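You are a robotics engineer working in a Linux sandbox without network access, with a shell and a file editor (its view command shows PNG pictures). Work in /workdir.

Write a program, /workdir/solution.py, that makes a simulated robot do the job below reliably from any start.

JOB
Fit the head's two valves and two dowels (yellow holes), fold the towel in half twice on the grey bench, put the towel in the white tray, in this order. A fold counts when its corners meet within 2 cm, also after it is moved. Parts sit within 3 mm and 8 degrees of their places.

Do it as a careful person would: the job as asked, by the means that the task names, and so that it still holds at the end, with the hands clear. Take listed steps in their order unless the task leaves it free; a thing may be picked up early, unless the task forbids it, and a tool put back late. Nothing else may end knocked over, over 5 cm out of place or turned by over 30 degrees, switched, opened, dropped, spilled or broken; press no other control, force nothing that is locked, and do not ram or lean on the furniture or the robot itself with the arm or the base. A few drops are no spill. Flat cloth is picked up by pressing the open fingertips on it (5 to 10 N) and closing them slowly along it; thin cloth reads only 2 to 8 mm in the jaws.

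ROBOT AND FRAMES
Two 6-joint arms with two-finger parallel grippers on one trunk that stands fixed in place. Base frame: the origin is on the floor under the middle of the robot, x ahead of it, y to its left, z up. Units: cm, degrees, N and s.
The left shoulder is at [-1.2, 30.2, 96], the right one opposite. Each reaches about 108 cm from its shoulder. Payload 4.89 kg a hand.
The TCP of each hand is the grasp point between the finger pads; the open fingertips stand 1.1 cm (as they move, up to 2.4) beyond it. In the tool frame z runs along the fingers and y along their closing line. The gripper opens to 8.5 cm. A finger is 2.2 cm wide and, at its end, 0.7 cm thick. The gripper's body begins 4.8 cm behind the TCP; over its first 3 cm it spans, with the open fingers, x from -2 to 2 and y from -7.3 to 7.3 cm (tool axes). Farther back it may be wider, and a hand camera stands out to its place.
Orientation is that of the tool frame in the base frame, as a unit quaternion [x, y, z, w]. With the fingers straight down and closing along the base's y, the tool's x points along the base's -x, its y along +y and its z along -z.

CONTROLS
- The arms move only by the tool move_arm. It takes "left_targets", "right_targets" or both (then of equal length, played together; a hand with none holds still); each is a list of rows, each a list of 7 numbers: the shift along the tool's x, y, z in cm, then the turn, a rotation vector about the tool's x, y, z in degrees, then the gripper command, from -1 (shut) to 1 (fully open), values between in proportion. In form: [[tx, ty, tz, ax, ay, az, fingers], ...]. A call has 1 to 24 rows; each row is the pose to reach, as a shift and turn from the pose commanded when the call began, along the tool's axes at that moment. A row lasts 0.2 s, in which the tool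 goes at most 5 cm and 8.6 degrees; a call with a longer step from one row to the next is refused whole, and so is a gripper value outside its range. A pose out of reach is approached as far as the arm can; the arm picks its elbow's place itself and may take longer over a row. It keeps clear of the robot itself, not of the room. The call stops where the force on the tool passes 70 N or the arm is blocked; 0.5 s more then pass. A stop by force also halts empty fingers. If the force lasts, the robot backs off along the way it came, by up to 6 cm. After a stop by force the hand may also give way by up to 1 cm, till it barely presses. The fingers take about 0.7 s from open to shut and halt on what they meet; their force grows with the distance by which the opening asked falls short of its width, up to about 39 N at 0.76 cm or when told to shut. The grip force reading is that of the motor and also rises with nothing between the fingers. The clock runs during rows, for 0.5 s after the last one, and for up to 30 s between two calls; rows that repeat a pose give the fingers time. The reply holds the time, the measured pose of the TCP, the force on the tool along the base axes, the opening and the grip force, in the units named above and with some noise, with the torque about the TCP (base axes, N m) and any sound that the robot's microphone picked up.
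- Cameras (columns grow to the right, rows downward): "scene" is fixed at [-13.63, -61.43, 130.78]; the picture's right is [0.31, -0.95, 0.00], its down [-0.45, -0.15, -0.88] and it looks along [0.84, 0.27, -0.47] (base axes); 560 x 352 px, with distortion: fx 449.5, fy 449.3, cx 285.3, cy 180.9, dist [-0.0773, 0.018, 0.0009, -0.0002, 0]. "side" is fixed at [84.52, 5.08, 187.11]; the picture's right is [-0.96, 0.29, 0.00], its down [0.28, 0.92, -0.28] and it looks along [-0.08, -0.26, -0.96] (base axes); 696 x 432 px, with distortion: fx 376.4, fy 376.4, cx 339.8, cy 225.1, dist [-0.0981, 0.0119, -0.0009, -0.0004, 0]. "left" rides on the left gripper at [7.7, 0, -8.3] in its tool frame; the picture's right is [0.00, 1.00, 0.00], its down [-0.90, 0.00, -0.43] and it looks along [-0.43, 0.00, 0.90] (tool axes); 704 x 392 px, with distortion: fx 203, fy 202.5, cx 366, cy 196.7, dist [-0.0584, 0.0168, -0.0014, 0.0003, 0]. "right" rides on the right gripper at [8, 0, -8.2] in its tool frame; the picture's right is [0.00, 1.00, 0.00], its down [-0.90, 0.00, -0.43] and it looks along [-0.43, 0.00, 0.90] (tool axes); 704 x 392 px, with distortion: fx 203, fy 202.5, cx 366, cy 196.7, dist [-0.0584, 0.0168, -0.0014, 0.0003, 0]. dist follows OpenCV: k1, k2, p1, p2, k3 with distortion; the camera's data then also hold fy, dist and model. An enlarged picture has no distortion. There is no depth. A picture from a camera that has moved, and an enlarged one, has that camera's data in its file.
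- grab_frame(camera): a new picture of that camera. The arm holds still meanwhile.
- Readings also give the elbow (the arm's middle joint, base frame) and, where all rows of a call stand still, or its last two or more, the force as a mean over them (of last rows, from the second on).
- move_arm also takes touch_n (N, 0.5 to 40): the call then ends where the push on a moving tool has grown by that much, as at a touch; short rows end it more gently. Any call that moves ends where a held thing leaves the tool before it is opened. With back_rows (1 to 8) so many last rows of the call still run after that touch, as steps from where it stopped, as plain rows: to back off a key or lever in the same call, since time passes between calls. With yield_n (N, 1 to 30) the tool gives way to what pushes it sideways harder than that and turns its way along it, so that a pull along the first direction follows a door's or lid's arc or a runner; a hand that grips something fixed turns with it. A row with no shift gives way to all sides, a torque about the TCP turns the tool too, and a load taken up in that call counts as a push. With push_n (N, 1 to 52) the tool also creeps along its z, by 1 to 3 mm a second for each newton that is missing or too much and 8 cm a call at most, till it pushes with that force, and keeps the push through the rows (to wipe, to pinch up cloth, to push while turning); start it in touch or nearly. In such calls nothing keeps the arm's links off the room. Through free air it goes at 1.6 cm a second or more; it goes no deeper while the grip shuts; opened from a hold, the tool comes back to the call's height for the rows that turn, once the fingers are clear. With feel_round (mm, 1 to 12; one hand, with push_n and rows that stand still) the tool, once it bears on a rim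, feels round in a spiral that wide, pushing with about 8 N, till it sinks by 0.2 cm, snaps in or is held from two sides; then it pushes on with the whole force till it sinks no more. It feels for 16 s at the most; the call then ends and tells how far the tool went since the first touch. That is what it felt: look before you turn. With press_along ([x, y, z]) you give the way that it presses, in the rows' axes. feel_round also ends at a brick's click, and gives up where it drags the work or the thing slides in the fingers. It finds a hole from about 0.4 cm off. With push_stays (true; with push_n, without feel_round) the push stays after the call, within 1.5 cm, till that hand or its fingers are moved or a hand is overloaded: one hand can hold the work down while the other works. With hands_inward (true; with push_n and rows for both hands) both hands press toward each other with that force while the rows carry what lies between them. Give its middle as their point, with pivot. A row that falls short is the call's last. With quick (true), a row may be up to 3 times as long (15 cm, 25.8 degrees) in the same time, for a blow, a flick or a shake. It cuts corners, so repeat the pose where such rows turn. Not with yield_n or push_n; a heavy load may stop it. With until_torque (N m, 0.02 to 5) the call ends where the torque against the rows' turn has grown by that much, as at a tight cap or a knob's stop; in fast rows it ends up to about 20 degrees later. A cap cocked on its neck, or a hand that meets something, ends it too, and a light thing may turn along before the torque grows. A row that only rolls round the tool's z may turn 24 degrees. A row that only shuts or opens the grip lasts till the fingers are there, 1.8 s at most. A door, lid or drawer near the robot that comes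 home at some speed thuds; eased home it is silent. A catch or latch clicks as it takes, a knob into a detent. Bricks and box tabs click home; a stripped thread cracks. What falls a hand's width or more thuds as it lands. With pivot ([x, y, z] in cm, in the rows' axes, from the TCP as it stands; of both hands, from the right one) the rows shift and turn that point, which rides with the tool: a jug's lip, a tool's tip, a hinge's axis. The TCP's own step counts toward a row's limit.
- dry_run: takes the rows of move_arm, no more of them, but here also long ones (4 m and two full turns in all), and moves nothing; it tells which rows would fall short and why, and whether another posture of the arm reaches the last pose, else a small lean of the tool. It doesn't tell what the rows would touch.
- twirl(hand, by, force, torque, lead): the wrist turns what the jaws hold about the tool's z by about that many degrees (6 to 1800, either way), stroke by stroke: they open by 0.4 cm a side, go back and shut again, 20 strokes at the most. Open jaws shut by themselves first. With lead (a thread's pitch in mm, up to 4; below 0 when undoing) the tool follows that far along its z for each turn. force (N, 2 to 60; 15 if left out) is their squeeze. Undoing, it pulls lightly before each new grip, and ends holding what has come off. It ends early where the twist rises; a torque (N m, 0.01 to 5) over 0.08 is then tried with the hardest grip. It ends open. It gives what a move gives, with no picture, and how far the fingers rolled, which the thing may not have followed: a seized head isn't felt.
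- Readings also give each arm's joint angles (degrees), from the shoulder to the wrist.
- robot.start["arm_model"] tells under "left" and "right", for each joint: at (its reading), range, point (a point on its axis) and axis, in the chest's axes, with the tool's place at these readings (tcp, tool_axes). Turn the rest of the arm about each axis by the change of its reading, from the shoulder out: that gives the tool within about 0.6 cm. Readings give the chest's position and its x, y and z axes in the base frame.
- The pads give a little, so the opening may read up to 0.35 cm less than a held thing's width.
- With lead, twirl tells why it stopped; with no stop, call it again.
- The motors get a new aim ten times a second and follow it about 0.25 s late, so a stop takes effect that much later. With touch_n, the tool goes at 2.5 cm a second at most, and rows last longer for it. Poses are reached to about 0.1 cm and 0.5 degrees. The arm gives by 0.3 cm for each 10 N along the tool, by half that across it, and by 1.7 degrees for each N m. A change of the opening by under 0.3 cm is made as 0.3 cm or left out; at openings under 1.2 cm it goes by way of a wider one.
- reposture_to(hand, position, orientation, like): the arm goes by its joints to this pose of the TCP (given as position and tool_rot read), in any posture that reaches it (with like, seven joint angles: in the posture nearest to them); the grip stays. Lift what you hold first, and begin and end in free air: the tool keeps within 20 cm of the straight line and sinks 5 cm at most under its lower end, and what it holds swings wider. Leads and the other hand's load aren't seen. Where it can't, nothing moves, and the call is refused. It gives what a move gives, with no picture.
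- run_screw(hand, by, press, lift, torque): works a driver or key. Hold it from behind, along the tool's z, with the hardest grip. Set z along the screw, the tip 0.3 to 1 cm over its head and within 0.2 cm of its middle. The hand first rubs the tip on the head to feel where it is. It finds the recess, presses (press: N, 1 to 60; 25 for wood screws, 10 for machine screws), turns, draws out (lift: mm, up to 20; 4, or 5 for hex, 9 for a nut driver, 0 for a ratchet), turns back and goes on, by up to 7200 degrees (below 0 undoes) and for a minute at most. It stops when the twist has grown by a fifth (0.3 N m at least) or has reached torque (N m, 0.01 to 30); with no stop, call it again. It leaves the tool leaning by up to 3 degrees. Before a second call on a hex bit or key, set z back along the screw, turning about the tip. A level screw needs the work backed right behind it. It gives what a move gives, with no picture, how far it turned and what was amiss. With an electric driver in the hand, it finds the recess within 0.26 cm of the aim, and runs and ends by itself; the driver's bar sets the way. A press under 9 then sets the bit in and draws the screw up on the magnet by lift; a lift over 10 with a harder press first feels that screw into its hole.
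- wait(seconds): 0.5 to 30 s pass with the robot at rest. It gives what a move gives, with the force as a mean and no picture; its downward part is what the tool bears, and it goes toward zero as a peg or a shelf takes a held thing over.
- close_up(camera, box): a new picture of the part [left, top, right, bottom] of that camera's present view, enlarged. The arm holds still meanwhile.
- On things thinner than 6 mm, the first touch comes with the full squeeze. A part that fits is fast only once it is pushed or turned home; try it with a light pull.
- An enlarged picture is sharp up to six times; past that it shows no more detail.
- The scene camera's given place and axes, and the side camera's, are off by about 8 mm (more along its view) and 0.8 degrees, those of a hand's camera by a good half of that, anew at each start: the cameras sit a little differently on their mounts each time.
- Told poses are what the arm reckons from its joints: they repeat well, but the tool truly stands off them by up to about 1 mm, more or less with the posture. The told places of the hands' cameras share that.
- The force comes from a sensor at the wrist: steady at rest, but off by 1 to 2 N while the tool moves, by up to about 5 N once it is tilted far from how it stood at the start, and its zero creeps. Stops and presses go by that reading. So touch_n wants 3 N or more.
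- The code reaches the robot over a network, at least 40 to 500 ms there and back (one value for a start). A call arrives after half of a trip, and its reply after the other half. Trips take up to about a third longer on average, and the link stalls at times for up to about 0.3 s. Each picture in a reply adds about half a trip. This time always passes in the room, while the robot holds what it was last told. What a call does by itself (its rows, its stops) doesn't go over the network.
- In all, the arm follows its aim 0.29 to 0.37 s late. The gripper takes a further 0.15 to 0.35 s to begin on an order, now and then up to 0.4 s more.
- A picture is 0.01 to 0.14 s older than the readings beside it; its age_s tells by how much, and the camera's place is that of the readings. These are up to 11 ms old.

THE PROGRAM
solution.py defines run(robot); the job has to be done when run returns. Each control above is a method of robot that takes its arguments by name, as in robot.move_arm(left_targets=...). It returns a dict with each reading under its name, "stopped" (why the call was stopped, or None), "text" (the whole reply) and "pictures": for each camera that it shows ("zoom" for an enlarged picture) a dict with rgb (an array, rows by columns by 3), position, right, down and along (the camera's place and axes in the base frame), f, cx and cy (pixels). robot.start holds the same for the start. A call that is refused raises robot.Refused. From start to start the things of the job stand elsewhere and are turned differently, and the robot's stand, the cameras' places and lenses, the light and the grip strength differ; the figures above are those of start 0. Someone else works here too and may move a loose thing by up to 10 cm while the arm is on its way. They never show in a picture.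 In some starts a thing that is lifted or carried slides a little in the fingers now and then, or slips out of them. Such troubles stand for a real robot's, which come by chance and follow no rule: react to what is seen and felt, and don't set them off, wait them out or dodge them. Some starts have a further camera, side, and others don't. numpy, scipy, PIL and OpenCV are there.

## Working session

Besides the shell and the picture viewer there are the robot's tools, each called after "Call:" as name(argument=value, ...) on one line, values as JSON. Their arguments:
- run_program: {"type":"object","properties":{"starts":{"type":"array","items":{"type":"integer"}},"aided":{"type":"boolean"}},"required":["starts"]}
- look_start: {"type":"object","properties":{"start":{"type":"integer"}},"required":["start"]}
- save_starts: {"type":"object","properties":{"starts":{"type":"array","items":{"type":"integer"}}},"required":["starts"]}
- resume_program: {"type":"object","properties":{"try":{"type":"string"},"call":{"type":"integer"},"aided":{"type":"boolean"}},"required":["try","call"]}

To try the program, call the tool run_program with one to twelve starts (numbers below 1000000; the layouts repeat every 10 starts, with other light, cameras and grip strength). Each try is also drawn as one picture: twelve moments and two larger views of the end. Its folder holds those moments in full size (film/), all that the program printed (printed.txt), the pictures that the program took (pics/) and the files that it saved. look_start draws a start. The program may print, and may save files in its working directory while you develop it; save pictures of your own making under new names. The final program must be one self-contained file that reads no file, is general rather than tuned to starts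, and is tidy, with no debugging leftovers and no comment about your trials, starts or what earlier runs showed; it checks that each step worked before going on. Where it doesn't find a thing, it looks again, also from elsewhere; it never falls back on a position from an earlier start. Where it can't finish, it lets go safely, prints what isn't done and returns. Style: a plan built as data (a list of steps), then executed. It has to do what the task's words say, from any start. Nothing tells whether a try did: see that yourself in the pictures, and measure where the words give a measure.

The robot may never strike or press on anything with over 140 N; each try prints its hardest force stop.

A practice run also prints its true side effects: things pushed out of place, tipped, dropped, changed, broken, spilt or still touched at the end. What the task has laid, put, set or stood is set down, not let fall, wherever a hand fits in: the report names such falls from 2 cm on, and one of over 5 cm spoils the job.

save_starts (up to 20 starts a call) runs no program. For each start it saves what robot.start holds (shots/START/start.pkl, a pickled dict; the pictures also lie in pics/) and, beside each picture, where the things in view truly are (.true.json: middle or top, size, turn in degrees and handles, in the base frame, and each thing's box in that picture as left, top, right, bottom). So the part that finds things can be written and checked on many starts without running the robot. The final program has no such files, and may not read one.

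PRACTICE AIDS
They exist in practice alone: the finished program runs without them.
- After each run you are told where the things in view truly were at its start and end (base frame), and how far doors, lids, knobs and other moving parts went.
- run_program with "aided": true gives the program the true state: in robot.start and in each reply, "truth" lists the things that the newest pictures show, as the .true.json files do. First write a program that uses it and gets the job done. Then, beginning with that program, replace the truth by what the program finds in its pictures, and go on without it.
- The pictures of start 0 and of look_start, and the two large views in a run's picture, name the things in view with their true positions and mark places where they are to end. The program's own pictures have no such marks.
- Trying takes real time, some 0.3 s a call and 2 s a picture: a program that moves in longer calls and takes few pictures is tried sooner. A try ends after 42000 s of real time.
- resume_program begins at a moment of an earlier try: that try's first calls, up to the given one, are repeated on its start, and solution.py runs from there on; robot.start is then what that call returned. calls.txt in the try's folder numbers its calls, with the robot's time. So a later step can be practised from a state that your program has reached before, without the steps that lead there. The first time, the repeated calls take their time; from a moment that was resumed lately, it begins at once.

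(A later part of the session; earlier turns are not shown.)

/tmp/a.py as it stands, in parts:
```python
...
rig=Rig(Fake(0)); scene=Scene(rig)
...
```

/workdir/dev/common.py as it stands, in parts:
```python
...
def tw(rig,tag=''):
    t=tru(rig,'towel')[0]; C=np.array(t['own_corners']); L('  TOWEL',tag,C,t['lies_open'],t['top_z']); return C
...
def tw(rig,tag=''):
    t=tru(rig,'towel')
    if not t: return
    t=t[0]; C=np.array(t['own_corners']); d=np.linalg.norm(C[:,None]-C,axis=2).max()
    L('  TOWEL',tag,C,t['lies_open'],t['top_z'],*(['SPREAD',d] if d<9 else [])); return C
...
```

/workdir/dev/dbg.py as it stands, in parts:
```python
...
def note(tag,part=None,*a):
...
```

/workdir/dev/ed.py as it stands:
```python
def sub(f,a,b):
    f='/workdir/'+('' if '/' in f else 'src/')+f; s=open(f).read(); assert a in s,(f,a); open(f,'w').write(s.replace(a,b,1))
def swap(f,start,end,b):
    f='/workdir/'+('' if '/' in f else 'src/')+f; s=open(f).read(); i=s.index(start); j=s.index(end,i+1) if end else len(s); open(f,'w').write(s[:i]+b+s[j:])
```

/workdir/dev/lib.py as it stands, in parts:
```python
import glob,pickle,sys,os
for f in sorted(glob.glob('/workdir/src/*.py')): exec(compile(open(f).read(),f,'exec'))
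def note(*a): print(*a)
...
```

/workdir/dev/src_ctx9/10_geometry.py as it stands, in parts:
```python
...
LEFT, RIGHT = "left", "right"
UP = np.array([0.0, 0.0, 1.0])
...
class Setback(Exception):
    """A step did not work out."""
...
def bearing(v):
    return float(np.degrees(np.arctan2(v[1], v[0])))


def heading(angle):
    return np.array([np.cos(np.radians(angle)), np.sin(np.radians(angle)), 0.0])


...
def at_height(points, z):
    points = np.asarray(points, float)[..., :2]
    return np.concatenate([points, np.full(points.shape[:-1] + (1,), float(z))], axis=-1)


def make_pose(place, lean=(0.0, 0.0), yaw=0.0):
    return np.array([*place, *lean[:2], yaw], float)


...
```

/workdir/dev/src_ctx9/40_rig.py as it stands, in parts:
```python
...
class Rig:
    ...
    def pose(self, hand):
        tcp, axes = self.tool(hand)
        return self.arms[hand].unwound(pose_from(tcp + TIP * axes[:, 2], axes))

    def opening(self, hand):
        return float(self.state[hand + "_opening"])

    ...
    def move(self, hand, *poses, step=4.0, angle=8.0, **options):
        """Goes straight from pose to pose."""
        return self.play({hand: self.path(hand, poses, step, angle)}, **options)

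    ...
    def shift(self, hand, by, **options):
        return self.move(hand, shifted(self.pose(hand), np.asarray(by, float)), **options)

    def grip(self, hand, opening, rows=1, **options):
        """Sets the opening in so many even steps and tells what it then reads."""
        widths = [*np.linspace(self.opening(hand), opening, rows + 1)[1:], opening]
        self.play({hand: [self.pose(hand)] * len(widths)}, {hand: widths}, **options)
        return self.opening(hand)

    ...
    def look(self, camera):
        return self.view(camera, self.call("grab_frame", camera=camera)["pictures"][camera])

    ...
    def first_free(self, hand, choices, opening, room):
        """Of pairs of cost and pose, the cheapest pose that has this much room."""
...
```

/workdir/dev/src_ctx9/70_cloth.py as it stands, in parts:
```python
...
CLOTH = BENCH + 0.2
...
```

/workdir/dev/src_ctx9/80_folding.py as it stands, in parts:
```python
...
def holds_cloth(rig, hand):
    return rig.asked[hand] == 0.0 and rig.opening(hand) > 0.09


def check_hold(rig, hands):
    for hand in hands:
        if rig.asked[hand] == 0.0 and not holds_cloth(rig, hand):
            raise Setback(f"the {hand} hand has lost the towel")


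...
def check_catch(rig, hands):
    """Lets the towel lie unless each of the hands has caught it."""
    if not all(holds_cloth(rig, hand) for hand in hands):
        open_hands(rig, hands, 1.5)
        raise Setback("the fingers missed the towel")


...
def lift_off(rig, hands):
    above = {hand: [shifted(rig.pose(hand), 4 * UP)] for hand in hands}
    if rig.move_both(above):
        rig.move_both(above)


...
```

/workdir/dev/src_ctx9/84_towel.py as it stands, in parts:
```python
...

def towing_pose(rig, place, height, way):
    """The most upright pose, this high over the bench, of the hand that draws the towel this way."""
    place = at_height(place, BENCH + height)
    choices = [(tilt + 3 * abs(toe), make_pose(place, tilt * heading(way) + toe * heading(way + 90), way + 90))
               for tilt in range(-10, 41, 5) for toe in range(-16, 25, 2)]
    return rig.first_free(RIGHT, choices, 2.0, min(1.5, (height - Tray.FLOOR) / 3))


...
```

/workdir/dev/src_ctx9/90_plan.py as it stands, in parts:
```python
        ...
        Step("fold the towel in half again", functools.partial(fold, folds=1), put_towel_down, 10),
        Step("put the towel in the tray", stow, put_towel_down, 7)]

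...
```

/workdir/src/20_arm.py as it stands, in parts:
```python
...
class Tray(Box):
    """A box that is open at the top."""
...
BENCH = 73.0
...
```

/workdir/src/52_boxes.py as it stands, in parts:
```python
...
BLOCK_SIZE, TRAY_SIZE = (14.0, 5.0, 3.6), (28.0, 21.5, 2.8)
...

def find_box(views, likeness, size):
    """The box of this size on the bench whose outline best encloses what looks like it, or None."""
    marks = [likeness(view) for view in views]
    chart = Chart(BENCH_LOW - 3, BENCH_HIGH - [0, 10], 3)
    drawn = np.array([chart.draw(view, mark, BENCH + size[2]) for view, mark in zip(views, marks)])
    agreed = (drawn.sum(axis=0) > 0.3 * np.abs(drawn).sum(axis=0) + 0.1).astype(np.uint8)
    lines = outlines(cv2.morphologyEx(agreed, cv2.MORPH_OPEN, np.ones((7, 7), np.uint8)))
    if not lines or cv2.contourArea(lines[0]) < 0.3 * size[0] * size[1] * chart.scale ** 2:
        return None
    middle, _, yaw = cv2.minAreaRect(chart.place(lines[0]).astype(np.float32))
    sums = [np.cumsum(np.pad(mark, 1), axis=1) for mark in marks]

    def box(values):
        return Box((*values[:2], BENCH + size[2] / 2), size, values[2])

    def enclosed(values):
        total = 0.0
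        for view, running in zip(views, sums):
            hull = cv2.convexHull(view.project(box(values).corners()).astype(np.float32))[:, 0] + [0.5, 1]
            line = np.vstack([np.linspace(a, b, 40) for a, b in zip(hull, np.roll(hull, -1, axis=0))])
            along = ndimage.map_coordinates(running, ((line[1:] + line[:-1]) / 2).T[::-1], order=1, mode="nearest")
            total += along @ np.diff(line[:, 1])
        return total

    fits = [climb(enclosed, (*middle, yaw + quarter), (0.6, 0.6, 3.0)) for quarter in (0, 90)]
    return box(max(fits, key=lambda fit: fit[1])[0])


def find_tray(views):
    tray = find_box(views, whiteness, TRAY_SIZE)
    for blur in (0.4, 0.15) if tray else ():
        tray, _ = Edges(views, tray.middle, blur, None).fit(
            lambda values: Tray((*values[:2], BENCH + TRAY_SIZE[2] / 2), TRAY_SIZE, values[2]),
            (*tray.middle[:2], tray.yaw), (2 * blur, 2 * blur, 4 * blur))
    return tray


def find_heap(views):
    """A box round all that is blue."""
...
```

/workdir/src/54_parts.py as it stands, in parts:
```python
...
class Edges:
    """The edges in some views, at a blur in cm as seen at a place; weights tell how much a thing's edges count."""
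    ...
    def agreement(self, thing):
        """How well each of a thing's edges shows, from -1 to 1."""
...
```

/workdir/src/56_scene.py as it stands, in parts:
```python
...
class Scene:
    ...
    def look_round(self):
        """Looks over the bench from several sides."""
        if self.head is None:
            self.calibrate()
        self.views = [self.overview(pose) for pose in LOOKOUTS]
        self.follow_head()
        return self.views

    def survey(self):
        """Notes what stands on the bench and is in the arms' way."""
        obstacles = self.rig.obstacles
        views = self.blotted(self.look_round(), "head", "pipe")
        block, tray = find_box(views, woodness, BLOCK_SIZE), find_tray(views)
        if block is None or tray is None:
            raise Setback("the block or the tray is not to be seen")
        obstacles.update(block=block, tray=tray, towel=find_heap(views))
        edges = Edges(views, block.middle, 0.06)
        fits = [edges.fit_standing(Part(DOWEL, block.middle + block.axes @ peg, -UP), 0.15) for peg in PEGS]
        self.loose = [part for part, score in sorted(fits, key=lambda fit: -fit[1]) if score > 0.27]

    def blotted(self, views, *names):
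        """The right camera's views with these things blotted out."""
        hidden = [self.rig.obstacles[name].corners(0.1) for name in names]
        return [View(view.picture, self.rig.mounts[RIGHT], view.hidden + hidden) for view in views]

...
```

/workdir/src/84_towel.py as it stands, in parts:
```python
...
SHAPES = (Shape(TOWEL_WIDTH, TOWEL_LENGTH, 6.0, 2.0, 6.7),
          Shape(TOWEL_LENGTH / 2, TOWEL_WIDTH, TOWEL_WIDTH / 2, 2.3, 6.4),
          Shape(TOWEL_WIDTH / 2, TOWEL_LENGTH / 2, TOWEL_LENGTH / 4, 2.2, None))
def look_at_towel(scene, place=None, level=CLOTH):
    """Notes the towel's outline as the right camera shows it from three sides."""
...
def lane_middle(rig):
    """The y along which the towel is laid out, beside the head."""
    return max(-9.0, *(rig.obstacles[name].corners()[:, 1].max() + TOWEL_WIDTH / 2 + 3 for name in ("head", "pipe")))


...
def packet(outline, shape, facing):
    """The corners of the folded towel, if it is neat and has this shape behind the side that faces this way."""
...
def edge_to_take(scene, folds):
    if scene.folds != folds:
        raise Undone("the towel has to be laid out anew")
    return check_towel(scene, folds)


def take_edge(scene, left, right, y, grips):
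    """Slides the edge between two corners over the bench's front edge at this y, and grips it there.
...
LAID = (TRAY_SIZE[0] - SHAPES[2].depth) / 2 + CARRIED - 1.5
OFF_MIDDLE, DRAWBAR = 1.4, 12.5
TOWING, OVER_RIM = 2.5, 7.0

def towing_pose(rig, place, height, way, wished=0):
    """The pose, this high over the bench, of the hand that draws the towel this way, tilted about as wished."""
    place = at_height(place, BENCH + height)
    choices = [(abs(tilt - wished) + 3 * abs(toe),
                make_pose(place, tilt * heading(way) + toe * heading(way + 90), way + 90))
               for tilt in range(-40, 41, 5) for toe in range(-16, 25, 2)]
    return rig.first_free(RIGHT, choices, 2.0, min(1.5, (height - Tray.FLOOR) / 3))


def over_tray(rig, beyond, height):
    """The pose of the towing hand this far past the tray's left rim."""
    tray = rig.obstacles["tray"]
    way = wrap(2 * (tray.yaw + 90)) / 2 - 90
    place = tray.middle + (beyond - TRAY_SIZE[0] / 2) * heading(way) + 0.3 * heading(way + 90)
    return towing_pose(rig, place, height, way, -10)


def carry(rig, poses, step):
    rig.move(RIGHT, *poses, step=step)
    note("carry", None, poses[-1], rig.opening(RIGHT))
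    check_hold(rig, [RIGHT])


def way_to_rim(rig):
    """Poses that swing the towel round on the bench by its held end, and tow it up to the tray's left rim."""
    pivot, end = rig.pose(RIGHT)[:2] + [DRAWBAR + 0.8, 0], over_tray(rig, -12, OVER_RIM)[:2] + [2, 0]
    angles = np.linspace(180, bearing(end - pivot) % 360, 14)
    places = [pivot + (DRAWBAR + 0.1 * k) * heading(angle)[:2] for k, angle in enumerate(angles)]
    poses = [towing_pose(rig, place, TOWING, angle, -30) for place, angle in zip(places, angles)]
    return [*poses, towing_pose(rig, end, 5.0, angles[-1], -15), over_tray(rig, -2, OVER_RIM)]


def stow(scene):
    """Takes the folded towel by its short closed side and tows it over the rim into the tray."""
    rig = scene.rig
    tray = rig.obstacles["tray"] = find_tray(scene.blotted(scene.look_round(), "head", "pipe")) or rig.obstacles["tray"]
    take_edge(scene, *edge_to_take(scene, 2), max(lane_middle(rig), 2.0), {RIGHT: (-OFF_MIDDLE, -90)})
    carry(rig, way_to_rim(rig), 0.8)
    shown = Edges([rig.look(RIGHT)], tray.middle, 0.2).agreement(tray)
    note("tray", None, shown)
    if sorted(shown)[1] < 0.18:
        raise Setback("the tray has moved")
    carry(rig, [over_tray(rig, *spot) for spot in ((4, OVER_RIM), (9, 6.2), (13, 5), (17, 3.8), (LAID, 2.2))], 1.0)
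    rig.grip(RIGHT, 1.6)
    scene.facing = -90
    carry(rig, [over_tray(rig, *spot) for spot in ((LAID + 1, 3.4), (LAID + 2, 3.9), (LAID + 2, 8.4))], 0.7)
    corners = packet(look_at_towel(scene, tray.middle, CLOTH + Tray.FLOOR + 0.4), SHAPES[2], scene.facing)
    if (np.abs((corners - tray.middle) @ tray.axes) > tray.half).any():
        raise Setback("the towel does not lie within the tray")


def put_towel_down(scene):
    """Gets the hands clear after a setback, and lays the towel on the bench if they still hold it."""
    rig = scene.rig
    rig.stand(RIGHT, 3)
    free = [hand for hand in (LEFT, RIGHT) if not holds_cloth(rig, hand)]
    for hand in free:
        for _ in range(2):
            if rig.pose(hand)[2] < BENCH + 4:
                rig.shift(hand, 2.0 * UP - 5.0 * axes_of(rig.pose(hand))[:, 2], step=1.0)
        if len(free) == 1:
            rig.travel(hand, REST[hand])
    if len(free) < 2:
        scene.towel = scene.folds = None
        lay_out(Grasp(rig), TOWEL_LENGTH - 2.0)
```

```bash
cd /workdir && grep -h " taken \[" runs/0[678]*/log.txt | grep -oE "0\.[0-9]+\]( |$)" | sort | uniq -c | head -5; cat > dev/p1.py <<'E'
from ed import *
f='84_towel.py'
swap(f,'def towing_pose(','def over_tray(','''def towing_pose(rig, place, height, way, wished=-10):
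    """The pose, this high over the bench, of the hand that tows the towel this way, tilted about as wished."""
    place = at_height(place, BENCH + height)
    choices = [(abs(tilt - wished) + 3 * abs(toe),
                make_pose(place, tilt * heading(way) + toe * heading(way + 90), way + 90))
               for tilt in range(-40, 41, 5) for toe in range(-16, 25, 2)]
    return rig.first_free(RIGHT, choices, 2.0, min(1.5, (height - Tray.FLOOR) / 3))


''')
sub(f,"towing_pose(rig, place, height, way, -10)","towing_pose(rig, place, height, way)")
sub(f,'''    angles = np.linspace(180, bearing(end - pivot) % 360, 14)
    places = [pivot + (DRAWBAR + 0.1 * k) * heading(angle)[:2] for k, angle in enumerate(angles)]
    poses = [towing_pose(rig, place, TOWING, angle, -30) for place, angle in zip(places, angles)]
    return [*poses, towing_pose(rig, end, 5.0, angles[-1], -15), over_tray(rig, -2, OVER_RIM)]
''','''    ways = np.linspace(180, bearing(end - pivot) % 360, 14)
    swing = [towing_pose(rig, pivot + (DRAWBAR + 0.1 * k) * heading(way)[:2], TOWING, way, min(5 * k - 30, -5))
             for k, way in enumerate(ways)]
    return [*swing, towing_pose(rig, end, 5.0, ways[-1]), over_tray(rig, -2, OVER_RIM)]
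''')
E
python3 dev/p1.py; sed -i 's/for sh in .*/for sh in ((0,0),(0,10),(7,7),(2,0),(-5,8)):/' /tmp/t1.py; python3 /tmp/t1.py | awk '{print}' | cut -c1-60 | paste - - 
```

```text
      1 0.15]
      2 0.16]
      1 0.18]
      1 0.18] 
      5 0.19]
0 (0, 0) y 2.0 c0 3.5 min 0.78 at 124/125 head 11.4 yaw -90.	0 (0, 10) y 3.5 c0 3.5 min 0.60 at 30/127 head 2.9 yaw -90.0
0 (7, 7) y 2.0 c0 3.5 min 0.22 at 35/125 head 5.6 yaw -90.0 	0 (2, 0) y 2.0 c0 3.5 min 0.78 at 124/125 head 11.5 yaw -90.
0 (-5, 8) y 2.0 c0 3.5 min 0.74 at 23/126 head 4.3 yaw -90.0	1 (0, 0) y 2.0 c0 3.5 min 1.66 at 123/124 head 14.6 yaw -90.
1 (0, 10) y 2.0 c0 3.5 min 1.66 at 123/124 head 9.8 yaw -90.	1 (7, 7) y 2.0 c0 3.5 min 1.66 at 123/124 head 7.4 yaw -90.0
1 (2, 0) y 2.0 c0 3.5 min 1.66 at 123/124 head 12.6 yaw -90.	1 (-5, 8) y 2.0 c0 3.5 min 1.66 at 123/124 head 12.3 yaw -90
2 (0, 0) y 2.0 c0 3.5 min 1.63 at 123/124 head 14.8 yaw -90.	2 (0, 10) y 2.0 c0 3.5 min 0.89 at 30/124 head 9.0 yaw -90.0
2 (7, 7) y 2.0 c0 3.5 min 1.63 at 123/124 head 7.8 yaw -90.0	2 (2, 0) y 2.0 c0 3.5 min 1.63 at 123/124 head 12.8 yaw -90.
2 (-5, 8) y 2.0 c0 3.5 min 1.63 at 123/124 head 10.9 yaw -90	3 (0, 0) y 2.0 c0 3.5 min 1.63 at 123/124 head 11.9 yaw -90.
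3 (0, 10) y 2.0 c0 3.5 min 0.66 at 24/124 head 5.2 yaw -90.0	3 (7, 7) y 2.0 c0 3.5 min 1.63 at 123/124 head 5.2 yaw -90.0
3 (2, 0) y 2.0 c0 3.5 min 1.63 at 123/124 head 9.9 yaw -90.0	3 (-5, 8) y 2.0 c0 3.5 min 0.61 at 29/124 head 6.4 yaw -90.0
4 (0, 0) y 2.0 c0 3.5 min 1.01 at 126/127 head 9.0 yaw -90.0	4 (0, 10) y 6.2 c0 3.5 min 0.20 at 32/128 head 3.3 yaw -90.0
4 (7, 7) y 3.2 c0 3.5 min 0.69 at 34/128 head 3.3 yaw -90.0 	4 (2, 0) y 2.0 c0 3.5 min 1.01 at 126/127 head 8.8 yaw -90.0
4 (-5, 8) y 4.2 c0 3.5 min 0.66 at 21/128 head 4.4 yaw -90.0	5 (0, 0) y 2.0 c0 3.5 min 1.68 at 125/126 head 9.6 yaw -90.0
5 (0, 10) y 2.0 c0 3.5 min 1.68 at 125/126 head 9.6 yaw -90.	5 (7, 7) 2.0 the right hand has no room
5 (2, 0) y 2.0 c0 3.5 min 1.68 at 125/126 head 7.6 yaw -90.0	5 (-5, 8) y 2.0 c0 3.5 min 1.68 at 125/126 head 14.6 yaw -90
6 (0, 0) y 2.0 c0 3.5 min 1.24 at 117/124 head 14.4 yaw -90.	6 (0, 10) y 2.0 c0 3.5 min 1.24 at 117/124 head 8.9 yaw -90.
6 (7, 7) y 2.0 c0 3.5 min 1.24 at 117/124 head 8.6 yaw -90.0	6 (2, 0) y 2.0 c0 3.5 min 1.24 at 117/124 head 12.4 yaw -90.
6 (-5, 8) y 2.0 c0 3.5 min 1.24 at 117/124 head 10.9 yaw -90	7 (0, 0) y 2.0 c0 3.5 min 1.14 at 120/127 head 13.2 yaw -90.
7 (0, 10) y 2.0 c0 3.5 min 0.48 at 23/129 head 3.3 yaw -90.0	7 (7, 7) y 2.0 c0 3.5 min 0.43 at 34/127 head 6.3 yaw -90.0 
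7 (2, 0) y 2.0 c0 3.5 min 1.14 at 120/127 head 13.0 yaw -90.	7 (-5, 8) y 2.0 c0 3.5 min 0.58 at 20/127 head 6.5 yaw -90.0
8 (0, 0) y 2.0 c0 3.5 min 0.77 at 128/129 head 15.5 yaw -90.	8 (0, 10) y 2.0 c0 3.5 min 0.75 at 32/129 head 8.3 yaw -90.0
8 (7, 7) y 2.0 c0 3.5 min 0.77 at 128/129 head 8.8 yaw -90.0	8 (2, 0) y 2.0 c0 3.5 min 0.77 at 128/129 head 13.5 yaw -90.
8 (-5, 8) y 2.0 c0 3.5 min 0.77 at 128/129 head 9.6 yaw -90.	9 (0, 0) y 2.0 c0 3.5 min 1.33 at 124/125 head 14.7 yaw -90.
9 (0, 10) y 2.0 c0 3.5 min 1.33 at 124/125 head 9.9 yaw -90.	9 (7, 7) y 2.0 c0 3.5 min 1.33 at 124/125 head 7.6 yaw -90.0
9 (2, 0) y 2.0 c0 3.5 min 1.33 at 124/125 head 12.7 yaw -90.	9 (-5, 8) y 2.0 c0 3.5 min 1.33 at 124/125 head 13.3 yaw -90
```

```bash
cd /workdir && cat > dev/p1.py <<'E'
from ed import *
f='84_towel.py'
swap(f,'def carry(','def way_to_rim(','''def tow(scene, poses, step):
    scene.rig.move(RIGHT, *poses, step=step)
    scene.facing = scene.rig.pose(RIGHT)[5] - 90
    note("carry", None, poses[-1], scene.rig.opening(RIGHT))
    check_hold(scene.rig, [RIGHT])


''')
swap(f,'def stow(','def put_towel_down(','''def stow(scene):
    """Takes the folded towel by its short closed side and tows it over the rim into the tray."""
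    rig, edge = scene.rig, edge_to_take(scene, 2)
    tray = rig.obstacles["tray"] = find_tray(scene.blotted(scene.look_round(), "head", "pipe"))
    take_edge(scene, *edge, max(lane_middle(rig), 2.0), {RIGHT: (-OFF_MIDDLE, -90)})
    tow(scene, way_to_rim(rig), 0.8)
    shown = Edges([rig.look(RIGHT)], tray.middle, 0.2).agreement(tray)
    note("tray", None, shown)
    tw(rig)
    if sorted(shown)[1] < 0.18:
        raise Setback("the tray has moved")
    scene.folds = None
    tow(scene, [over_tray(rig, *spot) for spot in ((4, OVER_RIM), (9, 6.2), (13, 5), (17, 3.8), (LAID, 2.2))], 1.0)
    rig.grip(RIGHT, 1.6)
    tow(scene, [over_tray(rig, *spot) for spot in ((LAID + 1, 3.4), (LAID + 2, 3.9), (LAID + 2, 8.4))], 0.7)
    corners = packet(look_at_towel(scene, tray.middle, CLOTH + Tray.FLOOR + 0.4), SHAPES[2], scene.facing)
    if (np.abs((corners - tray.middle) @ tray.axes) > tray.half).any():
        raise Setback("the towel does not lie within the tray")


''')
open('/workdir/src/'+f,'a').write('''
def stop_towing(scene):
    """Gets the towing hand clear after a setback, and leaves the towel lying where it is."""
    rig = scene.rig
    if holds_cloth(rig, RIGHT):
        down = max(rig.pose(RIGHT)[2] - BENCH - TOWING, 0.1)
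        rig.shift(RIGHT, down * (heading(scene.facing) - UP), step=0.5, touch_n=4)
        rig.grip(RIGHT, 1.6)
        lift_off(rig, [RIGHT])
    put_towel_down(scene)

''')
sub('80_folding.py','''    """Lets the towel lie unless each of the hands has caught it."""
    if not all(holds_cloth(rig, hand) for hand in hands):''','''    """Lets the towel lie unless each of the hands has caught enough of it."""
    if min(map(rig.opening, hands)) < 0.135:''')
sub('52_boxes.py','''    """The box of this size on the bench whose outline best encloses what looks like it, or None."""''','''    """The box of this size on the bench whose outline best encloses what looks like it."""''')
sub('52_boxes.py','''chart.scale ** 2:
        return None''','''chart.scale ** 2:
        raise Setback(f"the {name} is not to be seen")''')
sub('52_boxes.py','def find_box(views, likeness, size):','def find_box(views, name, likeness, size):')
sub('52_boxes.py','''find_box(views, whiteness, TRAY_SIZE)
    for blur in (0.4, 0.15) if tray else ():''','''find_box(views, "tray", whiteness, TRAY_SIZE)
    for blur in (0.4, 0.15):''')
sub('56_scene.py','''        block, tray = find_box(views, woodness, BLOCK_SIZE), find_tray(views)
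        if block is None or tray is None:
            raise Setback("the block or the tray is not to be seen")
        obstacles.update(block=block, tray=tray, towel=find_heap(views))''','''        block = find_box(views, "block", woodness, BLOCK_SIZE)
        self.rig.obstacles.update(block=block, tray=find_tray(views), towel=find_heap(views))''')
sub('56_scene.py','''        obstacles = self.rig.obstacles
''','')
sub('90_plan.py','stow, put_towel_down','stow, stop_towing')
E
python3 dev/p1.py; grep -n "find_box\|find_tray" src/*.py; tail -30 src/84_towel.py; dev/res.sh 2 90 3,2,2,2
```

```text
src/52_boxes.py:31:def find_box(views, name, likeness, size):
src/52_boxes.py:59:def find_tray(views):
src/52_boxes.py:60:    tray = find_box(views, "tray", whiteness, TRAY_SIZE)
src/56_scene.py:92:        block = find_box(views, "block", woodness, BLOCK_SIZE)
src/56_scene.py:93:        self.rig.obstacles.update(block=block, tray=find_tray(views), towel=find_heap(views))
src/84_towel.py:373:    tray = rig.obstacles["tray"] = find_tray(scene.blotted(scene.look_round(), "head", "pipe"))
        raise Setback("the towel does not lie within the tray")


def put_towel_down(scene):
    """Gets the hands clear after a setback, and lays the towel on the bench if they still hold it."""
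    rig = scene.rig
    rig.stand(RIGHT, 3)
    free = [hand for hand in (LEFT, RIGHT) if not holds_cloth(rig, hand)]
    for hand in free:
        for _ in range(2):
            if rig.pose(hand)[2] < BENCH + 4:
                rig.shift(hand, 2.0 * UP - 5.0 * axes_of(rig.pose(hand))[:, 2], step=1.0)
        if len(free) == 1:
            rig.travel(hand, REST[hand])
    if len(free) < 2:
        scene.towel = scene.folds = None
        lay_out(Grasp(rig), TOWEL_LENGTH - 2.0)



def stop_towing(scene):
    """Gets the towing hand clear after a setback, and leaves the towel lying where it is."""
    rig = scene.rig
    if holds_cloth(rig, RIGHT):
        down = max(rig.pose(RIGHT)[2] - BENCH - TOWING, 0.1)
        rig.shift(RIGHT, down * (heading(scene.facing) - UP), step=0.5, touch_n=4)
        rig.grip(RIGHT, 1.6)
        lift_off(rig, [RIGHT])
    put_towel_down(scene)

FOLDS,FACING,TRIES=2,90,(3,2,2,2,)
```

```bash
cd /workdir && cat src/60_fitting.py; grep -E "STEP put" runs/084_start7[12]/log.txt
```

```text
# ---------------------------------------------------------------- fitting valves and dowels

Hold = namedtuple("Hold", "slant swing depth side")
STEM_SLANT = 55
HOVER = 3.5
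FOR_MOVING_ONLY = 10.0
HEAD_SHIFT = 4.0


def width_at(part, hold):
    return 2 * (part.kind.top_radius if hold.depth < part.kind.shank else part.kind.radius)


def jaw_for(part, hold):
    return width_at(part, hold) + 0.75


def stands(part):
    return abs(part.axis[2]) > 0.9


def hold_pose(part, hold):
    """The pose in which the fingers close on a part, and how far they reach past its axis.

    They meet it at a depth under its top and at a slant to its axis, swung about that axis,
    with the camera on the side of its top (1) or of its tip (-1).
    """
    inward = heading(0) if stands(part) else unit(part.axis * part.axis[2] - UP)
    inward = turn(hold.swing * part.axis) @ inward
    cos, sin, _ = heading(hold.slant)
    along, outward = cos * part.axis + sin * inward, hold.side * (cos * inward - sin * part.axis)
    axes = np.c_[outward, cross(along, outward), along]
    place = part.at(hold.depth)
    floor = min(part.top[2], part.tip[2]) if stands(part) else part.top[2] - part.kind.top_radius
    lowest = place[2] - np.abs(axes[2, :2]) @ [1.1, jaw_for(part, hold) / 2 + 0.68]
    bite = min(0.3, (floor + 0.06 - lowest) / along[2])
    return pose_from(place + bite * along, axes), bite


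def holds_for(part):
    """Ways to hold a part, each with its cost."""
    if stands(part) and part.kind in VALVES:
        return [(FOR_MOVING_ONLY + 0.02 * slant + 0.3 * (side > 0), Hold(slant, swing, 6.2, side))
                for slant in (120, 130, 140, 150) for swing in range(0, 360, 15) for side in (1, -1)]
    if stands(part):
        return [(0.04 * slant + 0.3 * (side < 0), Hold(slant, swing, 0.35 - 0.012 * slant, side))
                for slant in (0, 8, 16, 24, 32) for swing in range(0, 360, 15) for side in (1, -1)]
    if part.kind == DOWEL:
        return [(0.05 * abs(swing), Hold(50, swing, 0.0, 1)) for swing in (0, 10, -10)]
    holds = [(0.03 * abs(swing), Hold(STEM_SLANT, swing, part.kind.shank + 1.4, 1)) for swing in (0, 8, -8, 16, -16)]
    for slant, swing, side in itertools.product(range(52, 125, 6), range(-40, 41, 4), (1, -1)):
        cost = FOR_MOVING_ONLY + 0.02 * abs(swing) + 0.01 * abs(slant - 82) + 0.5 * (side < 0)
        holds += [(cost + 0.2 * farther, Hold(slant, swing, 4.1 - 0.02 * slant + farther, side)) for farther in (0, 1, 2, 3.5)]
        holds += [(cost + 1.0, Hold(slant, swing, at_rim, side)) for at_rim in (-0.4, 0.5)]
    return holds


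def best_hold(rig, part):
    """The cheapest hold for which the hand has room, with its cost."""
    arm, things, best = rig.arms[RIGHT], rig.surroundings(RIGHT, ["bench"]), (np.inf, None)
    for cost, hold in sorted(holds_for(part)):
        if cost + 0.3 > best[0]:
            break
        (pose, bite), jaw = hold_pose(part, hold), jaw_for(part, hold)
        if bite < (0.25 if hold.depth < part.kind.shank else 0.15 - 0.6 * abs(heading(hold.slant)[0])):
            continue
        pose = arm.unwound(pose)
        room = min(arm.clearance(shifted(pose, rise * UP), jaw, things) for rise in (0.0, HOVER))
        if room > 0.05 and arm.clearance(pose, jaw, [ROOM["bench"]]) > -0.1:
            best = min(best, (cost + 0.5 / min(room, 1.5) + 0.002 * abs(pose[5]), hold), key=lambda pair: pair[0])
    return best


def bringing(pose, held, goal, spin):
    """The pose at which the held part lies like the goal, with the hand turned by spin about the vertical."""
    axis = turn(spin * UP) @ held.axis
    change = turn(angle_between(axis, goal.axis) * unit(cross(axis, goal.axis))) @ turn(spin * UP)
    return pose_from(goal.tip + change @ (pose[:3] - held.tip), change @ axes_of(pose))


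def measured(views, part, kinds):
    """The part as close views show it, and how well they show it."""
    for blur, slides in ((0.1, (0.0, -0.5, 0.5)), (0.035, (0.0,))):
        edges = Edges(views, part.middle, blur)
        if stands(part):
            fits = [edges.fit_standing(Part(kind, part.top, part.axis), 2 * blur) for kind in kinds]
        else:
            level = part.top[2] - part.kind.top_radius
            fits = [edges.fit_lying(Part(kind, at_height(part.at(slide), level + kind.top_radius), part.axis), 2 * blur)
                    for kind in kinds for slide in slides]
        part, score = max(fits, key=lambda fit: fit[1] + 0.2 * fit[0].kind.top_radius)
    return part, score


def single_out(scene, guesses, kinds):
    """The first of the guessed parts that close views confirm, and those views."""
    for guess in guesses:
        views = []
        for wish in ((0.25, 0.0, -1.0), 0.6 * guess.axis - UP):
            views.append(scene.rig.inspect(RIGHT, guess.spheres()[::2, :3], 24, wish, views))
        part, score = measured(views, guess, kinds)
        note("close", part, score)
        scene.avoid_all_but(guess)
        if score > 0.36:
            scene.follow_head()
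            return part, views
    raise Setback("no part is where one seemed to be")


def check_held(scene):
    """Makes sure that the part is still in the fingers, and sees whether it has slid in them."""
    rig, part = scene.rig, scene.held()
    if rig.opening(RIGHT) < 2 * part.kind.radius - 0.25:
        raise Setback(f"the {part.kind.name} is not in the fingers")
    pose = rig.pose(RIGHT)
    axes, view = axes_of(pose), rig.zoom(RIGHT, part.at(1.0), 2.2)

    def slid(values):
        change = turn(10 * values[3] * axes[:, 1])
        return Part(part.kind, pose[:3] + change @ (part.top - pose[:3]) + axes @ values[:3], change @ part.axis)

    values = np.zeros(4)
    for blur in (0.08, 0.03):
        edges = Edges([view], part.top, blur, (0.0, 1.0, 0.4))
        values, score = climb(lambda v: edges.score(slid(v)) - 0.1 * length(v), values, np.full(4, 2 * blur))
    _, unmoved = climb(lambda v: edges.score(slid([*v, 0.0])) - 3.0 * length(v) ** 2, np.zeros(3), np.full(3, 0.04))
    note("in hand", part, score, unmoved, values, edges.agreement(slid(values)))
    if score > unmoved + 0.12:
        scene.note_held(slid(values * [1, 0, 1, 1]))
        note("SLID", scene.held())


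def pick(scene, part, views, kinds):
    """Takes a part up. Tells whether it can be fitted as it is held."""
    rig = scene.rig
    cost, hold = best_hold(rig, part)
    note("hold", None, cost, hold)
    if hold is None:
        raise Setback(f"the hand has no room at the {part.kind.name}")
    rig.travel(RIGHT, shifted(hold_pose(part, hold)[0], HOVER * UP), opening=jaw_for(part, hold))
    view = rig.zoom(RIGHT, part.at(1.5), 1.5 + 0.3 * part.kind.length)
    seen, _ = measured([view, *views], part, kinds)
    shown = Edges([view], seen.middle, 0.07).agreement(seen)[:2].max()
    note("last", seen, shown)
    if shown < 0.25:
        raise Setback(f"the {part.kind.name} has moved")
    if seen.kind != part.kind:
        return pick(scene, seen, [view, *views], [seen.kind])
    part, (pose, _) = seen, hold_pose(seen, hold)
    rig.move(RIGHT, shifted(pose, 2.5 * UP), pose, step=0.4, touch_n=4)
    if length(rig.pose(RIGHT)[:3] - pose[:3]) > 0.3:
        raise Setback(f"something is in the way at the {part.kind.name}")
    note("down", None, rig.pose(RIGHT) - pose, rig.force(RIGHT))
    if abs(rig.grip(RIGHT, 0.0) - width_at(part, hold)) > 0.3:
        note("missed", None, rig.opening(RIGHT))
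        rig.grip(RIGHT, jaw_for(part, hold))
        raise Setback(f"the fingers missed the {part.kind.name}")
    pose = rig.pose(RIGHT)
    between_pads = np.eye(3) - np.outer(*[axes_of(pose)[:, 1]] * 2)
    scene.note_held(Part(part.kind, pose[:3] + between_pads @ (part.top - pose[:3]), between_pads @ part.axis))
    rig.shift(RIGHT, HOVER * UP, step=0.4)
    check_held(scene)
    return hold.slant == STEM_SLANT


def let_go(scene, away):
    """Opens the fingers a little, higher up if something hinders them, and takes them away."""
    rig = scene.rig
    wide = rig.opening(RIGHT) + 0.8
    if rig.grip(RIGHT, wide) < wide - 0.25:
        rig.shift(RIGHT, 0.3 * UP)
        rig.grip(RIGHT, wide + 0.3)
    note("let go", None, wide, rig.opening(RIGHT), rig.force(RIGHT))
    scene.note_held(None)
    clear = shifted(rig.pose(RIGHT), away)
    if rig.move(RIGHT, clear, step=0.4):
        rig.move(RIGHT, clear, step=0.4)


def free_place(scene):
    """Where and how the held part can be laid so that the hand can take it as it has to for fitting."""
    rig, arm, held = scene.rig, scene.rig.arms[RIGHT], scene.held()
    things = rig.surroundings(RIGHT, ["bench"])
    places = at_height(Chart(BENCH_LOW + 9, BENCH_HIGH - 9, 1 / 3).places.reshape(-1, 2), BENCH + 1)
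    rooms = np.min([thing.distance(places) for thing in things], axis=0)
    safety = 5 * np.minimum(rooms, 10.0) + 2 * np.minimum(places[:, 0] - BENCH_LOW[0], 20.0)
    order = np.argsort(np.linalg.norm(places - held.middle, axis=1) - safety)
    spins = sorted(range(-180, 180, 30), key=abs)
    for needed, k, spin in itertools.product((1.8, 0.7), order[rooms[order] > 5.0], spins):
        yaw = bearing(held.axis + 0.3 * held.axis[2] * rig.tool(RIGHT)[1][:, 2]) + spin
        goal, *rolled = [Part.lying(held.kind, places[k] - held.kind.length / 2 * heading(yaw + roll), yaw + roll)
                         for roll in (0, -12, 12)]
        poses = [bringing(rig.pose(RIGHT), held, goal, spin)]
        poses += [hold_pose(part, Hold(STEM_SLANT, 0, part.kind.shank + 1.4, 1))[0] for part in rolled]
        if all(arm.clearance(arm.unwound(shifted(pose, rise * UP)), rig.opening(RIGHT) + 0.8, things) > needed
               for pose in poses for rise in (0.0, HOVER + 1)):
            return goal, poses[0]
    raise Setback(f"there is no free place for the {held.kind.name}")


def lay_aside(scene):
    rig = scene.rig
    goal, pose = free_place(scene)
    rig.travel(RIGHT, shifted(pose, HOVER * UP))
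    check_held(scene)
    rig.move(RIGHT, bringing(rig.pose(RIGHT), scene.held(), goal, 0.0), step=0.3, touch_n=4)
    note("laid", goal, rig.pose(RIGHT) - pose)
    let_go(scene, HOVER * UP)
    return goal


def upright_over(scene, bore, spin=0.0):
    """The pose at which the held part stands with its tip at the mouth of a bore."""
    held = scene.held()
    goal = Part(held.kind, scene.head.mouth(bore) + held.kind.length * UP, -UP)
    return scene.rig.arms[RIGHT].unwound(bringing(scene.rig.pose(RIGHT), held, goal, spin))


def lookout_for(scene, bore, rise):
    """A pose with the held part upright near its bore and the yellow holes in view."""
    rig = scene.rig
    outward = unit(at_height(scene.head.mouth(bore) - scene.head.middle, 0.0))
    rings = np.vstack([circle(hole, RING_RADIUS + 0.3, 12) for hole in scene.head.holes])
    wished, choices = 1.0 if scene.held().kind in VALVES else -0.5, []
    for spin in range(-180, 180, 10):
        pose = upright_over(scene, bore, spin)
        if min(rig.clearance(RIGHT, pose + [0, 0, -2, 0, 0, turned], 1.5, ["head", "pipe", *scene.fitted])
               for turned in (-6, 6)) < 1.5:
            continue
        camera_side = unit(at_height(axes_of(pose)[:, 0], 0.0))
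        for aside in (0.0, -4.5, 4.5):
            lookout = shifted(pose, rise + 1.5 * UP - 4.5 * camera_side + aside * cross(UP, camera_side))
            cost = abs(camera_side @ outward - wished) + 0.003 * abs(pose[5]) - 0.03 * lookout[0]
            choices.append((cost - 3.0 * rig.share_seen(RIGHT, lookout, rings), lookout))
    return rig.first_free(RIGHT, choices, 1.5, 1.0)


def approach(scene, bore, rise):
    """Brings the held part upright near its bore, anew if the head is no longer where it was."""
    rig = scene.rig
    for _ in range(3):
        lookout = lookout_for(scene, bore, rise)
        rig.travel(RIGHT, lookout)
        scene.follow_head()
        note("lookout", None, lookout, length(rig.pose(RIGHT)[:3] - lookout[:3]))
        check_held(scene)
        if length(rig.pose(RIGHT)[:3] - lookout[:3]) < 1.0:
            return
    raise Setback("the head's yellow holes do not show past the hand")


def find_bore(rig, pose, depth, push):
    """Feels for a bore's mouth with the held part's tip, round the pose at which it should be there."""
    down = [float(v) for v in -rig.tool(RIGHT)[1][2]]
    for attempt, width in enumerate((3, 3, 3, 4, 6)):
        aim = shifted(pose, 0.1 * bool(attempt) * heading(120 * attempt))
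        rig.move(RIGHT, shifted(aim, 0.3 * UP), step=0.3)
        rig.move(RIGHT, shifted(aim, -1.5 * depth * UP), step=0.12, touch_n=4)
        note("touch", None, rig.pose(RIGHT) - pose, rig.force(RIGHT))
        for manner in ({"yield_n": 2}, {"feel_round": width}, {"yield_n": 2}):
            if rig.pose(RIGHT)[2] > pose[2] - depth:
                rig.stand(RIGHT, 8, press_along=down, push_n=push, **manner)
                note("felt", None, rig.pose(RIGHT) - pose, rig.force(RIGHT))
        if rig.pose(RIGHT)[2] < pose[2] - depth:
            return True
        rig.shift(RIGHT, (pose[2] + 0.3 - rig.pose(RIGHT)[2]) * UP, step=0.3)
    return False


def insert(scene, bore):
    """Sets the held part into its bore and lets go of it."""
    rig, kind = scene.rig, scene.held().kind
    rise = (DECK + 2.0 - scene.head.mouth(bore)[2]) * UP
    approach(scene, bore, rise)
    pose = upright_over(scene, bore)
    if rig.move(RIGHT, shifted(pose, rise), step=1.5) or rig.move(RIGHT, shifted(pose, 0.6 * UP), step=0.5, touch_n=4):
        raise Setback(f"the {kind.name} did not get to its bore")
    if not find_bore(rig, pose, *((0.9, 7) if kind in VALVES else (0.3, 16))):
        rig.move(RIGHT, shifted(pose, rise), step=0.5)
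        raise Setback(f"the {kind.name} did not find its bore")
    if rig.pose(RIGHT)[2] < pose[2] - 1.4:
        rig.shift(RIGHT, (pose[2] - 1.25 - rig.pose(RIGHT)[2]) * UP, step=0.2)
    let_go(scene, -5.0 * axes_of(pose)[:, 2] - 0.2 * UP)
    rig.shift(RIGHT, 3.0 * UP)
    scene.fitted[bore] = kind
    scene.note_head(scene.head)


def draw_head_aside(scene):
    """Draws the head a little away from the block and the loose parts, with the shut fingertips in its chamber."""
    rig, head = scene.rig, scene.head
    rim = np.vstack([at_height(points, BENCH + 1) for box in head.boxes().values() for points, _ in box.edges(None)])

    def room(way):
        moved = rim + HEAD_SHIFT * way
        spare = min(moved[:, 0].min() - BENCH_LOW[0] + 1, rig.obstacles["tray"].distance(moved).min() + 1)
        return 3 * min(spare, 1.0) + length(head.middle + HEAD_SHIFT * way - rig.obstacles["block"].middle) + 3 * way[1]

    way = max((heading(angle) for angle in range(0, 360, 15)), key=room)
    rig.travel(RIGHT, make_pose(head.middle + 4.0 * UP, yaw=wrap(2 * bearing(way)) / 2), opening=0.0)
    if not rig.shift(RIGHT, -4.7 * UP, step=0.4, touch_n=5):
        rig.shift(RIGHT, (HEAD_SHIFT + 1.4) * way, step=0.4, touch_n=25)
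    note("drawn", None, way, rig.pose(RIGHT), rig.force(RIGHT))
    rig.move(RIGHT, *(shifted(rig.pose(RIGHT), rise * UP - 0.7 * way) for rise in (0.0, 6.0)), step=0.7)


def set_valve(scene):
    kinds = [kind for kind in VALVES if kind not in scene.fitted.values()]
    if scene.held():
        guesses = [lay_aside(scene)]
    else:
        if scene.misses in (2, 4):
            scene.follow_head()
            draw_head_aside(scene)
        scene.survey()
        scene.misses += 1
        on_bench = scene.on_bench(kinds[-1])
        scene.loose += on_bench[:len(kinds)]
        guesses = itertools.chain(on_bench, scene.strayed(kinds[-1]))
    for _ in range(3):
        fittable = pick(scene, *single_out(scene, guesses, kinds), kinds)
        scene.misses = 0
        if fittable:
            return insert(scene, "big guide" if scene.held().kind == BIG_VALVE else "small guide")
        guesses = [lay_aside(scene)]
    raise Setback("the valve cannot be held as it has to be")


def set_dowel(scene):
    if not scene.held():
        scene.survey()
        guesses = scene.loose or itertools.chain(scene.on_bench(DOWEL), scene.strayed(DOWEL))
        pick(scene, *single_out(scene, guesses, [DOWEL]), [DOWEL])
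    insert(scene, next(bore for bore in ("first hole", "second hole") if bore not in scene.fitted))


def shows_seated(scene, bore):
    """Whether a close view shows the rim of the part in this bore where it belongs, and no black port within it."""
    scene.rig.inspect(RIGHT, circle(scene.head.middle, 4.5, 4), 22, -UP)
    view = scene.follow_head()
    part, shade = scene.seated(scene.fitted[bore], bore), view.smooth(1.0)[..., 1]
    face = np.percentile(view.sample(shade, circle(part.top, [0.1, 0.3, 0.5, 0.7, 0.85])), 10)
    deck = np.median(view.sample(shade, circle(scene.head.middle, [3.3, 3.6])))
    note("seat", part, Edges([view], part.top, 0.04).agreement(part), face / deck)
    return Edges([view], part.top, 0.04).agreement(part)[1] > 0.3 and (part.kind == DOWEL or face > 0.07 * deck)


def straighten(scene, bore):
    """Sets a dowel that leans in its hole upright, by shutting the fingers on it from two sides in turn."""
    rig = scene.rig
    for yaw in (-45, 45):
        above = make_pose(scene.head.mouth(bore) + 4.5 * UP, yaw=yaw)
        rig.travel(RIGHT, above, opening=2.8)
        if not rig.move(RIGHT, shifted(above, -4.1 * UP), step=0.4, touch_n=4):
            rig.grip(RIGHT, 0.0, rows=3)
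            note("straighten", None, rig.opening(RIGHT), rig.pose(RIGHT) - above, rig.force(RIGHT))
            rig.stand(RIGHT, 6, push_n=12)
            note("straighten", None, rig.opening(RIGHT), rig.pose(RIGHT) - above, rig.force(RIGHT))
            rig.grip(RIGHT, 2.8)
        rig.move(RIGHT, above, step=1.0)


def press_home(scene):
    """Presses on the part last set in with the shut fingertips, and checks that it is down at its place."""
    rig, (bore, kind) = scene.rig, list(scene.fitted.items())[-1]
    forces = (8,) if kind in VALVES else (15, 30, 51)
    if kind == DOWEL and not shows_seated(scene, bore):
        straighten(scene, bore)
    if not shows_seated(scene, bore):
        forces = (5,) + forces
    top = scene.seated(kind, bore).top
    if kind in VALVES:
        top = top + 0.2 * unit(at_height(scene.head.middle - top, 0.0))
    above = make_pose(at_height(top, DECK + 4.5), yaw=wrap(2 * bearing(scene.head.middle - top) + 180) / 2)
    rig.travel(RIGHT, above, opening=0.0)
    rig.move(RIGHT, np.r_[top - 0.5 * UP, above[3:]], step=0.25, touch_n=4)
    for force in (*forces, 3):
        if -0.3 < rig.pose(RIGHT)[2] - top[2] < 0.75:
            rig.stand(RIGHT, 9, push_n=force, yield_n=2)
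        note("pressed", None, rig.pose(RIGHT)[2] - top[2], rig.force(RIGHT))
    proud = rig.pose(RIGHT)[2] - top[2]
    rig.move(RIGHT, above, step=1.0)
    if abs(proud) > 0.2 or not shows_seated(scene, bore):
        before = scene.head.middle
        if shows_seated(scene, bore) and 0 < proud < 0.75 or length(scene.head.middle - before) > 0.3:
            raise Setback(f"the {kind.name} is not yet home")
        del scene.fitted[bore], rig.obstacles[bore]
        raise Undone(f"the {kind.name} is not in its bore")


def back_off(scene):
    """Gets the right hand clear of the work after a setback."""
    rig, held = scene.rig, scene.held()
    rig.stand(RIGHT, 3)
    if held and rig.opening(RIGHT) < 2 * held.kind.radius - 0.25:
        scene.note_held(None)
    for _ in range(4):
        if rig.clearance(RIGHT, rig.pose(RIGHT), rig.opening(RIGHT), ["side wall", "door"]) < 1.5:
            rig.shift(RIGHT, 2.5 * UP, step=0.5)


runs/084_start71/log.txt:452 955s STEP put the towel in the tray
runs/084_start72/log.txt:437 872s STEP put the towel in the tray
```

```bash
cd /workdir && grep -E " seat |pressed -?[0-9]|STEP|SETBACK" runs/084_start80/log.txt | head -42 | cut -c1-150; grep -h " seat " runs/079*/log.txt runs/08*/log.txt | python3 -c "
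import sys,re,ast
import numpy as np
R={}
for l in sys.stdin:
    m=re.search(r'seat (.*?) < \w+ (\[.*?\]) tilt (\S+) .*> (\[.*?\])( \S+)?',l)
    if not m: continue
    e=np.array(eval(m[2])); t=float(m[3]); a=eval(m[4])
    ok=np.linalg.norm(e)<0.25 and t<6
    R.setdefault((m[1],ok),[]).append(a[1])
for k,v in R.items(): print(k,len(v),np.percentile(v,[0,5,25,50,75,100]).round(2))
"
```

```text
1 2s STEP set the first valve into its guide
65 119s STEP press the first valve home
68 121s seat small valve < small [-0.01, 0.02, 0.03] tilt 0 0 > [0.11, 0.62, 0.35] 0.5299999713897705
72 134s pressed 0.01 [0.2, 1.0, 7.9]
73 137s pressed 0.02 [0.0, 0.2, 2.9]
77 140s seat small valve < small [0.07, 0.01, 0.03] tilt 0 0 > [-0.04, 0.28, 0.12] 0.10000000149011612
80 142s seat small valve < small [0.07, 0.02, 0.03] tilt 0 0 > [-0.15, 0.35, -0.24] 0.10999999940395355
80 142s SETBACK Setback('the small valve is not yet home') 
81 143s STEP press the first valve home
84 144s seat small valve < small [0.09, 0.03, 0.03] tilt 0 0 > [-0.09, 0.23, 0.07] 0.10999999940395355
88 155s pressed 0.0 [-1.2, -0.1, 4.7]
89 157s pressed 0.0 [-2.1, 0.0, 6.5]
90 160s pressed 0.01 [-1.0, 0.0, 2.8]
94 163s seat small valve < small [-0.03, 0.03, 0.03] tilt 0 0 > [-0.22, 0.23, -0.05] 0.11999999731779099
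97 164s seat small valve < small [0.01, 0.04, 0.03] tilt 0 0 > [0.11, 0.3, 0.22] 0.11999999731779099
97 164s SETBACK Setback('the small valve is not yet home') 
98 166s STEP press the first valve home
101 167s seat small valve < small [-0.01, 0.04, 0.03] tilt 0 0 > [0.02, 0.26, 0.06] 0.10999999940395355
105 178s pressed 0.0 [-1.1, 0.0, 4.7]
106 180s pressed 0.0 [-2.0, -0.2, 6.8]
107 183s pressed 0.01 [-0.7, 0.4, 3.2]
111 186s seat small valve < small [-0.01, 0.01, 0.03] tilt 0 0 > [-0.12, 0.25, -0.04] 0.10999999940395355
114 188s seat small valve < small [-0.0, 0.04, 0.03] tilt 0 0 > [0.18, 0.42, -0.19] 0.10999999940395355
114 188s SETBACK Setback('the small valve is not yet home') 
115 189s STEP press the first valve home
118 190s seat small valve < small [-0.01, 0.05, 0.03] tilt 0 0 > [-0.15, 0.29, -0.12] 0.10000000149011612
122 201s pressed -0.01 [-1.1, -0.3, 4.3]
123 203s pressed -0.02 [-2.2, 0.0, 8.7]
124 206s pressed 0.0 [-0.5, 0.1, 2.6]
128 209s seat small valve < small [-0.01, 0.05, 0.03] tilt 0 0 > [0.1, 0.31, -0.02] 0.11999999731779099
128 209s STEP set the second valve into its guide
172 299s STEP press the second valve home
175 301s seat big valve < big l [-0.04, 0.09, -0.02] tilt 0 0 > [0.28, 0.74, 0.03] 0.9700000286102295
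179 312s pressed -0.02 [-1.8, -0.4, 7.0]
180 315s pressed -0.01 [-0.4, 0.0, 3.0]
184 318s seat big valve < big l [-0.04, 0.09, -0.02] tilt 0 0 > [-0.24, 0.73, 0.15] 1.399999976158142
184 318s STEP set the first dowel into its hole
225 399s STEP press the first dowel home
228 401s seat dowel < dowel [-0.05, 0.08, -0.47] tilt 1 0 > [0.55, 0.54, 0.34] 0.029999999329447746
231 402s seat dowel < dowel [-0.06, 0.05, -0.47] tilt 1 0 > [0.56, 0.53, 0.38] 0.029999999329447746
234 410s pressed 0.51 [-0.7, 1.3, 15.0]
235 413s pressed -0.03 [-1.5, -1.0, 27.3]
('small valve', True) 53 [0.23 0.26 0.45 0.59 0.63 0.69]
('dowel', False) 61 [0.08 0.17 0.42 0.56 0.68 0.73]
('dowel', True) 59 [0.48 0.54 0.62 0.67 0.71 0.76]
('big valve', np.False_) 2 [0.7  0.7  0.71 0.72 0.73 0.74]
```

Call:
resume_program(try="084_start71", call=452, aided=true)

```text
start 71: the program ran to its end; ended at 1123 s after 81 calls; force stops 0; side effects: none; picture: runs/087_start71/film.png
truly, at the start (base frame, cm): scraped cylinder head middle [69.0, -43.2, 78.0], turned 30.0 degrees; big lapped valve middle [77.9, -66.5, 73.8], turned 117.0 degrees; small lapped valve middle [64.7, -70.2, 73.7], turned 1.0 degrees; dowel sleeve middle [63.5, -61.9, 77.6], turned -124.0 degrees; dowel sleeve middle [61.6, -64.7, 77.6], turned -124.0 degrees; towel middle [80.6, -11.6, 74.8], its own corners [[75.5, -13.7, 73.1], [86.4, -21.8, 76.5], [88.4, -14.0, 73.1], [75.3, 2.6, 73.1]], 31% lying open; grey bench top [83.5, -28.8, 73.0], turned -90.0 degrees; white tray top [96.6, -51.7, 73.4], turned -88.0 degrees
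truly, at the end (base frame, cm): scraped cylinder head middle [69.2, -42.8, 78.0], turned 29.0 degrees; big lapped valve middle [69.7, -42.6, 77.8], turned -36.0 degrees; small lapped valve middle [71.0, -45.3, 77.7], turned -106.0 degrees; dowel sleeve middle [74.3, -45.9, 83.2], turned -94.0 degrees; dowel sleeve middle [66.0, -42.0, 83.2], turned -94.0 degrees; towel middle [96.3, -51.4, 73.8], its own corners [[103.2, -41.5, 74.4], [103.1, -41.6, 73.5], [103.7, -41.7, 73.7], [103.9, -41.6, 73.9]], 26% lying open; grey bench top [83.5, -28.8, 73.0], turned -90.0 degrees; white tray top [96.6, -51.7, 73.4], turned -88.0 degrees; white tray middle [96.6, -51.7, 74.4], turned -88.0 degrees; valve block middle [66.5, -66.1, 75.2], turned -124.0 degrees
```

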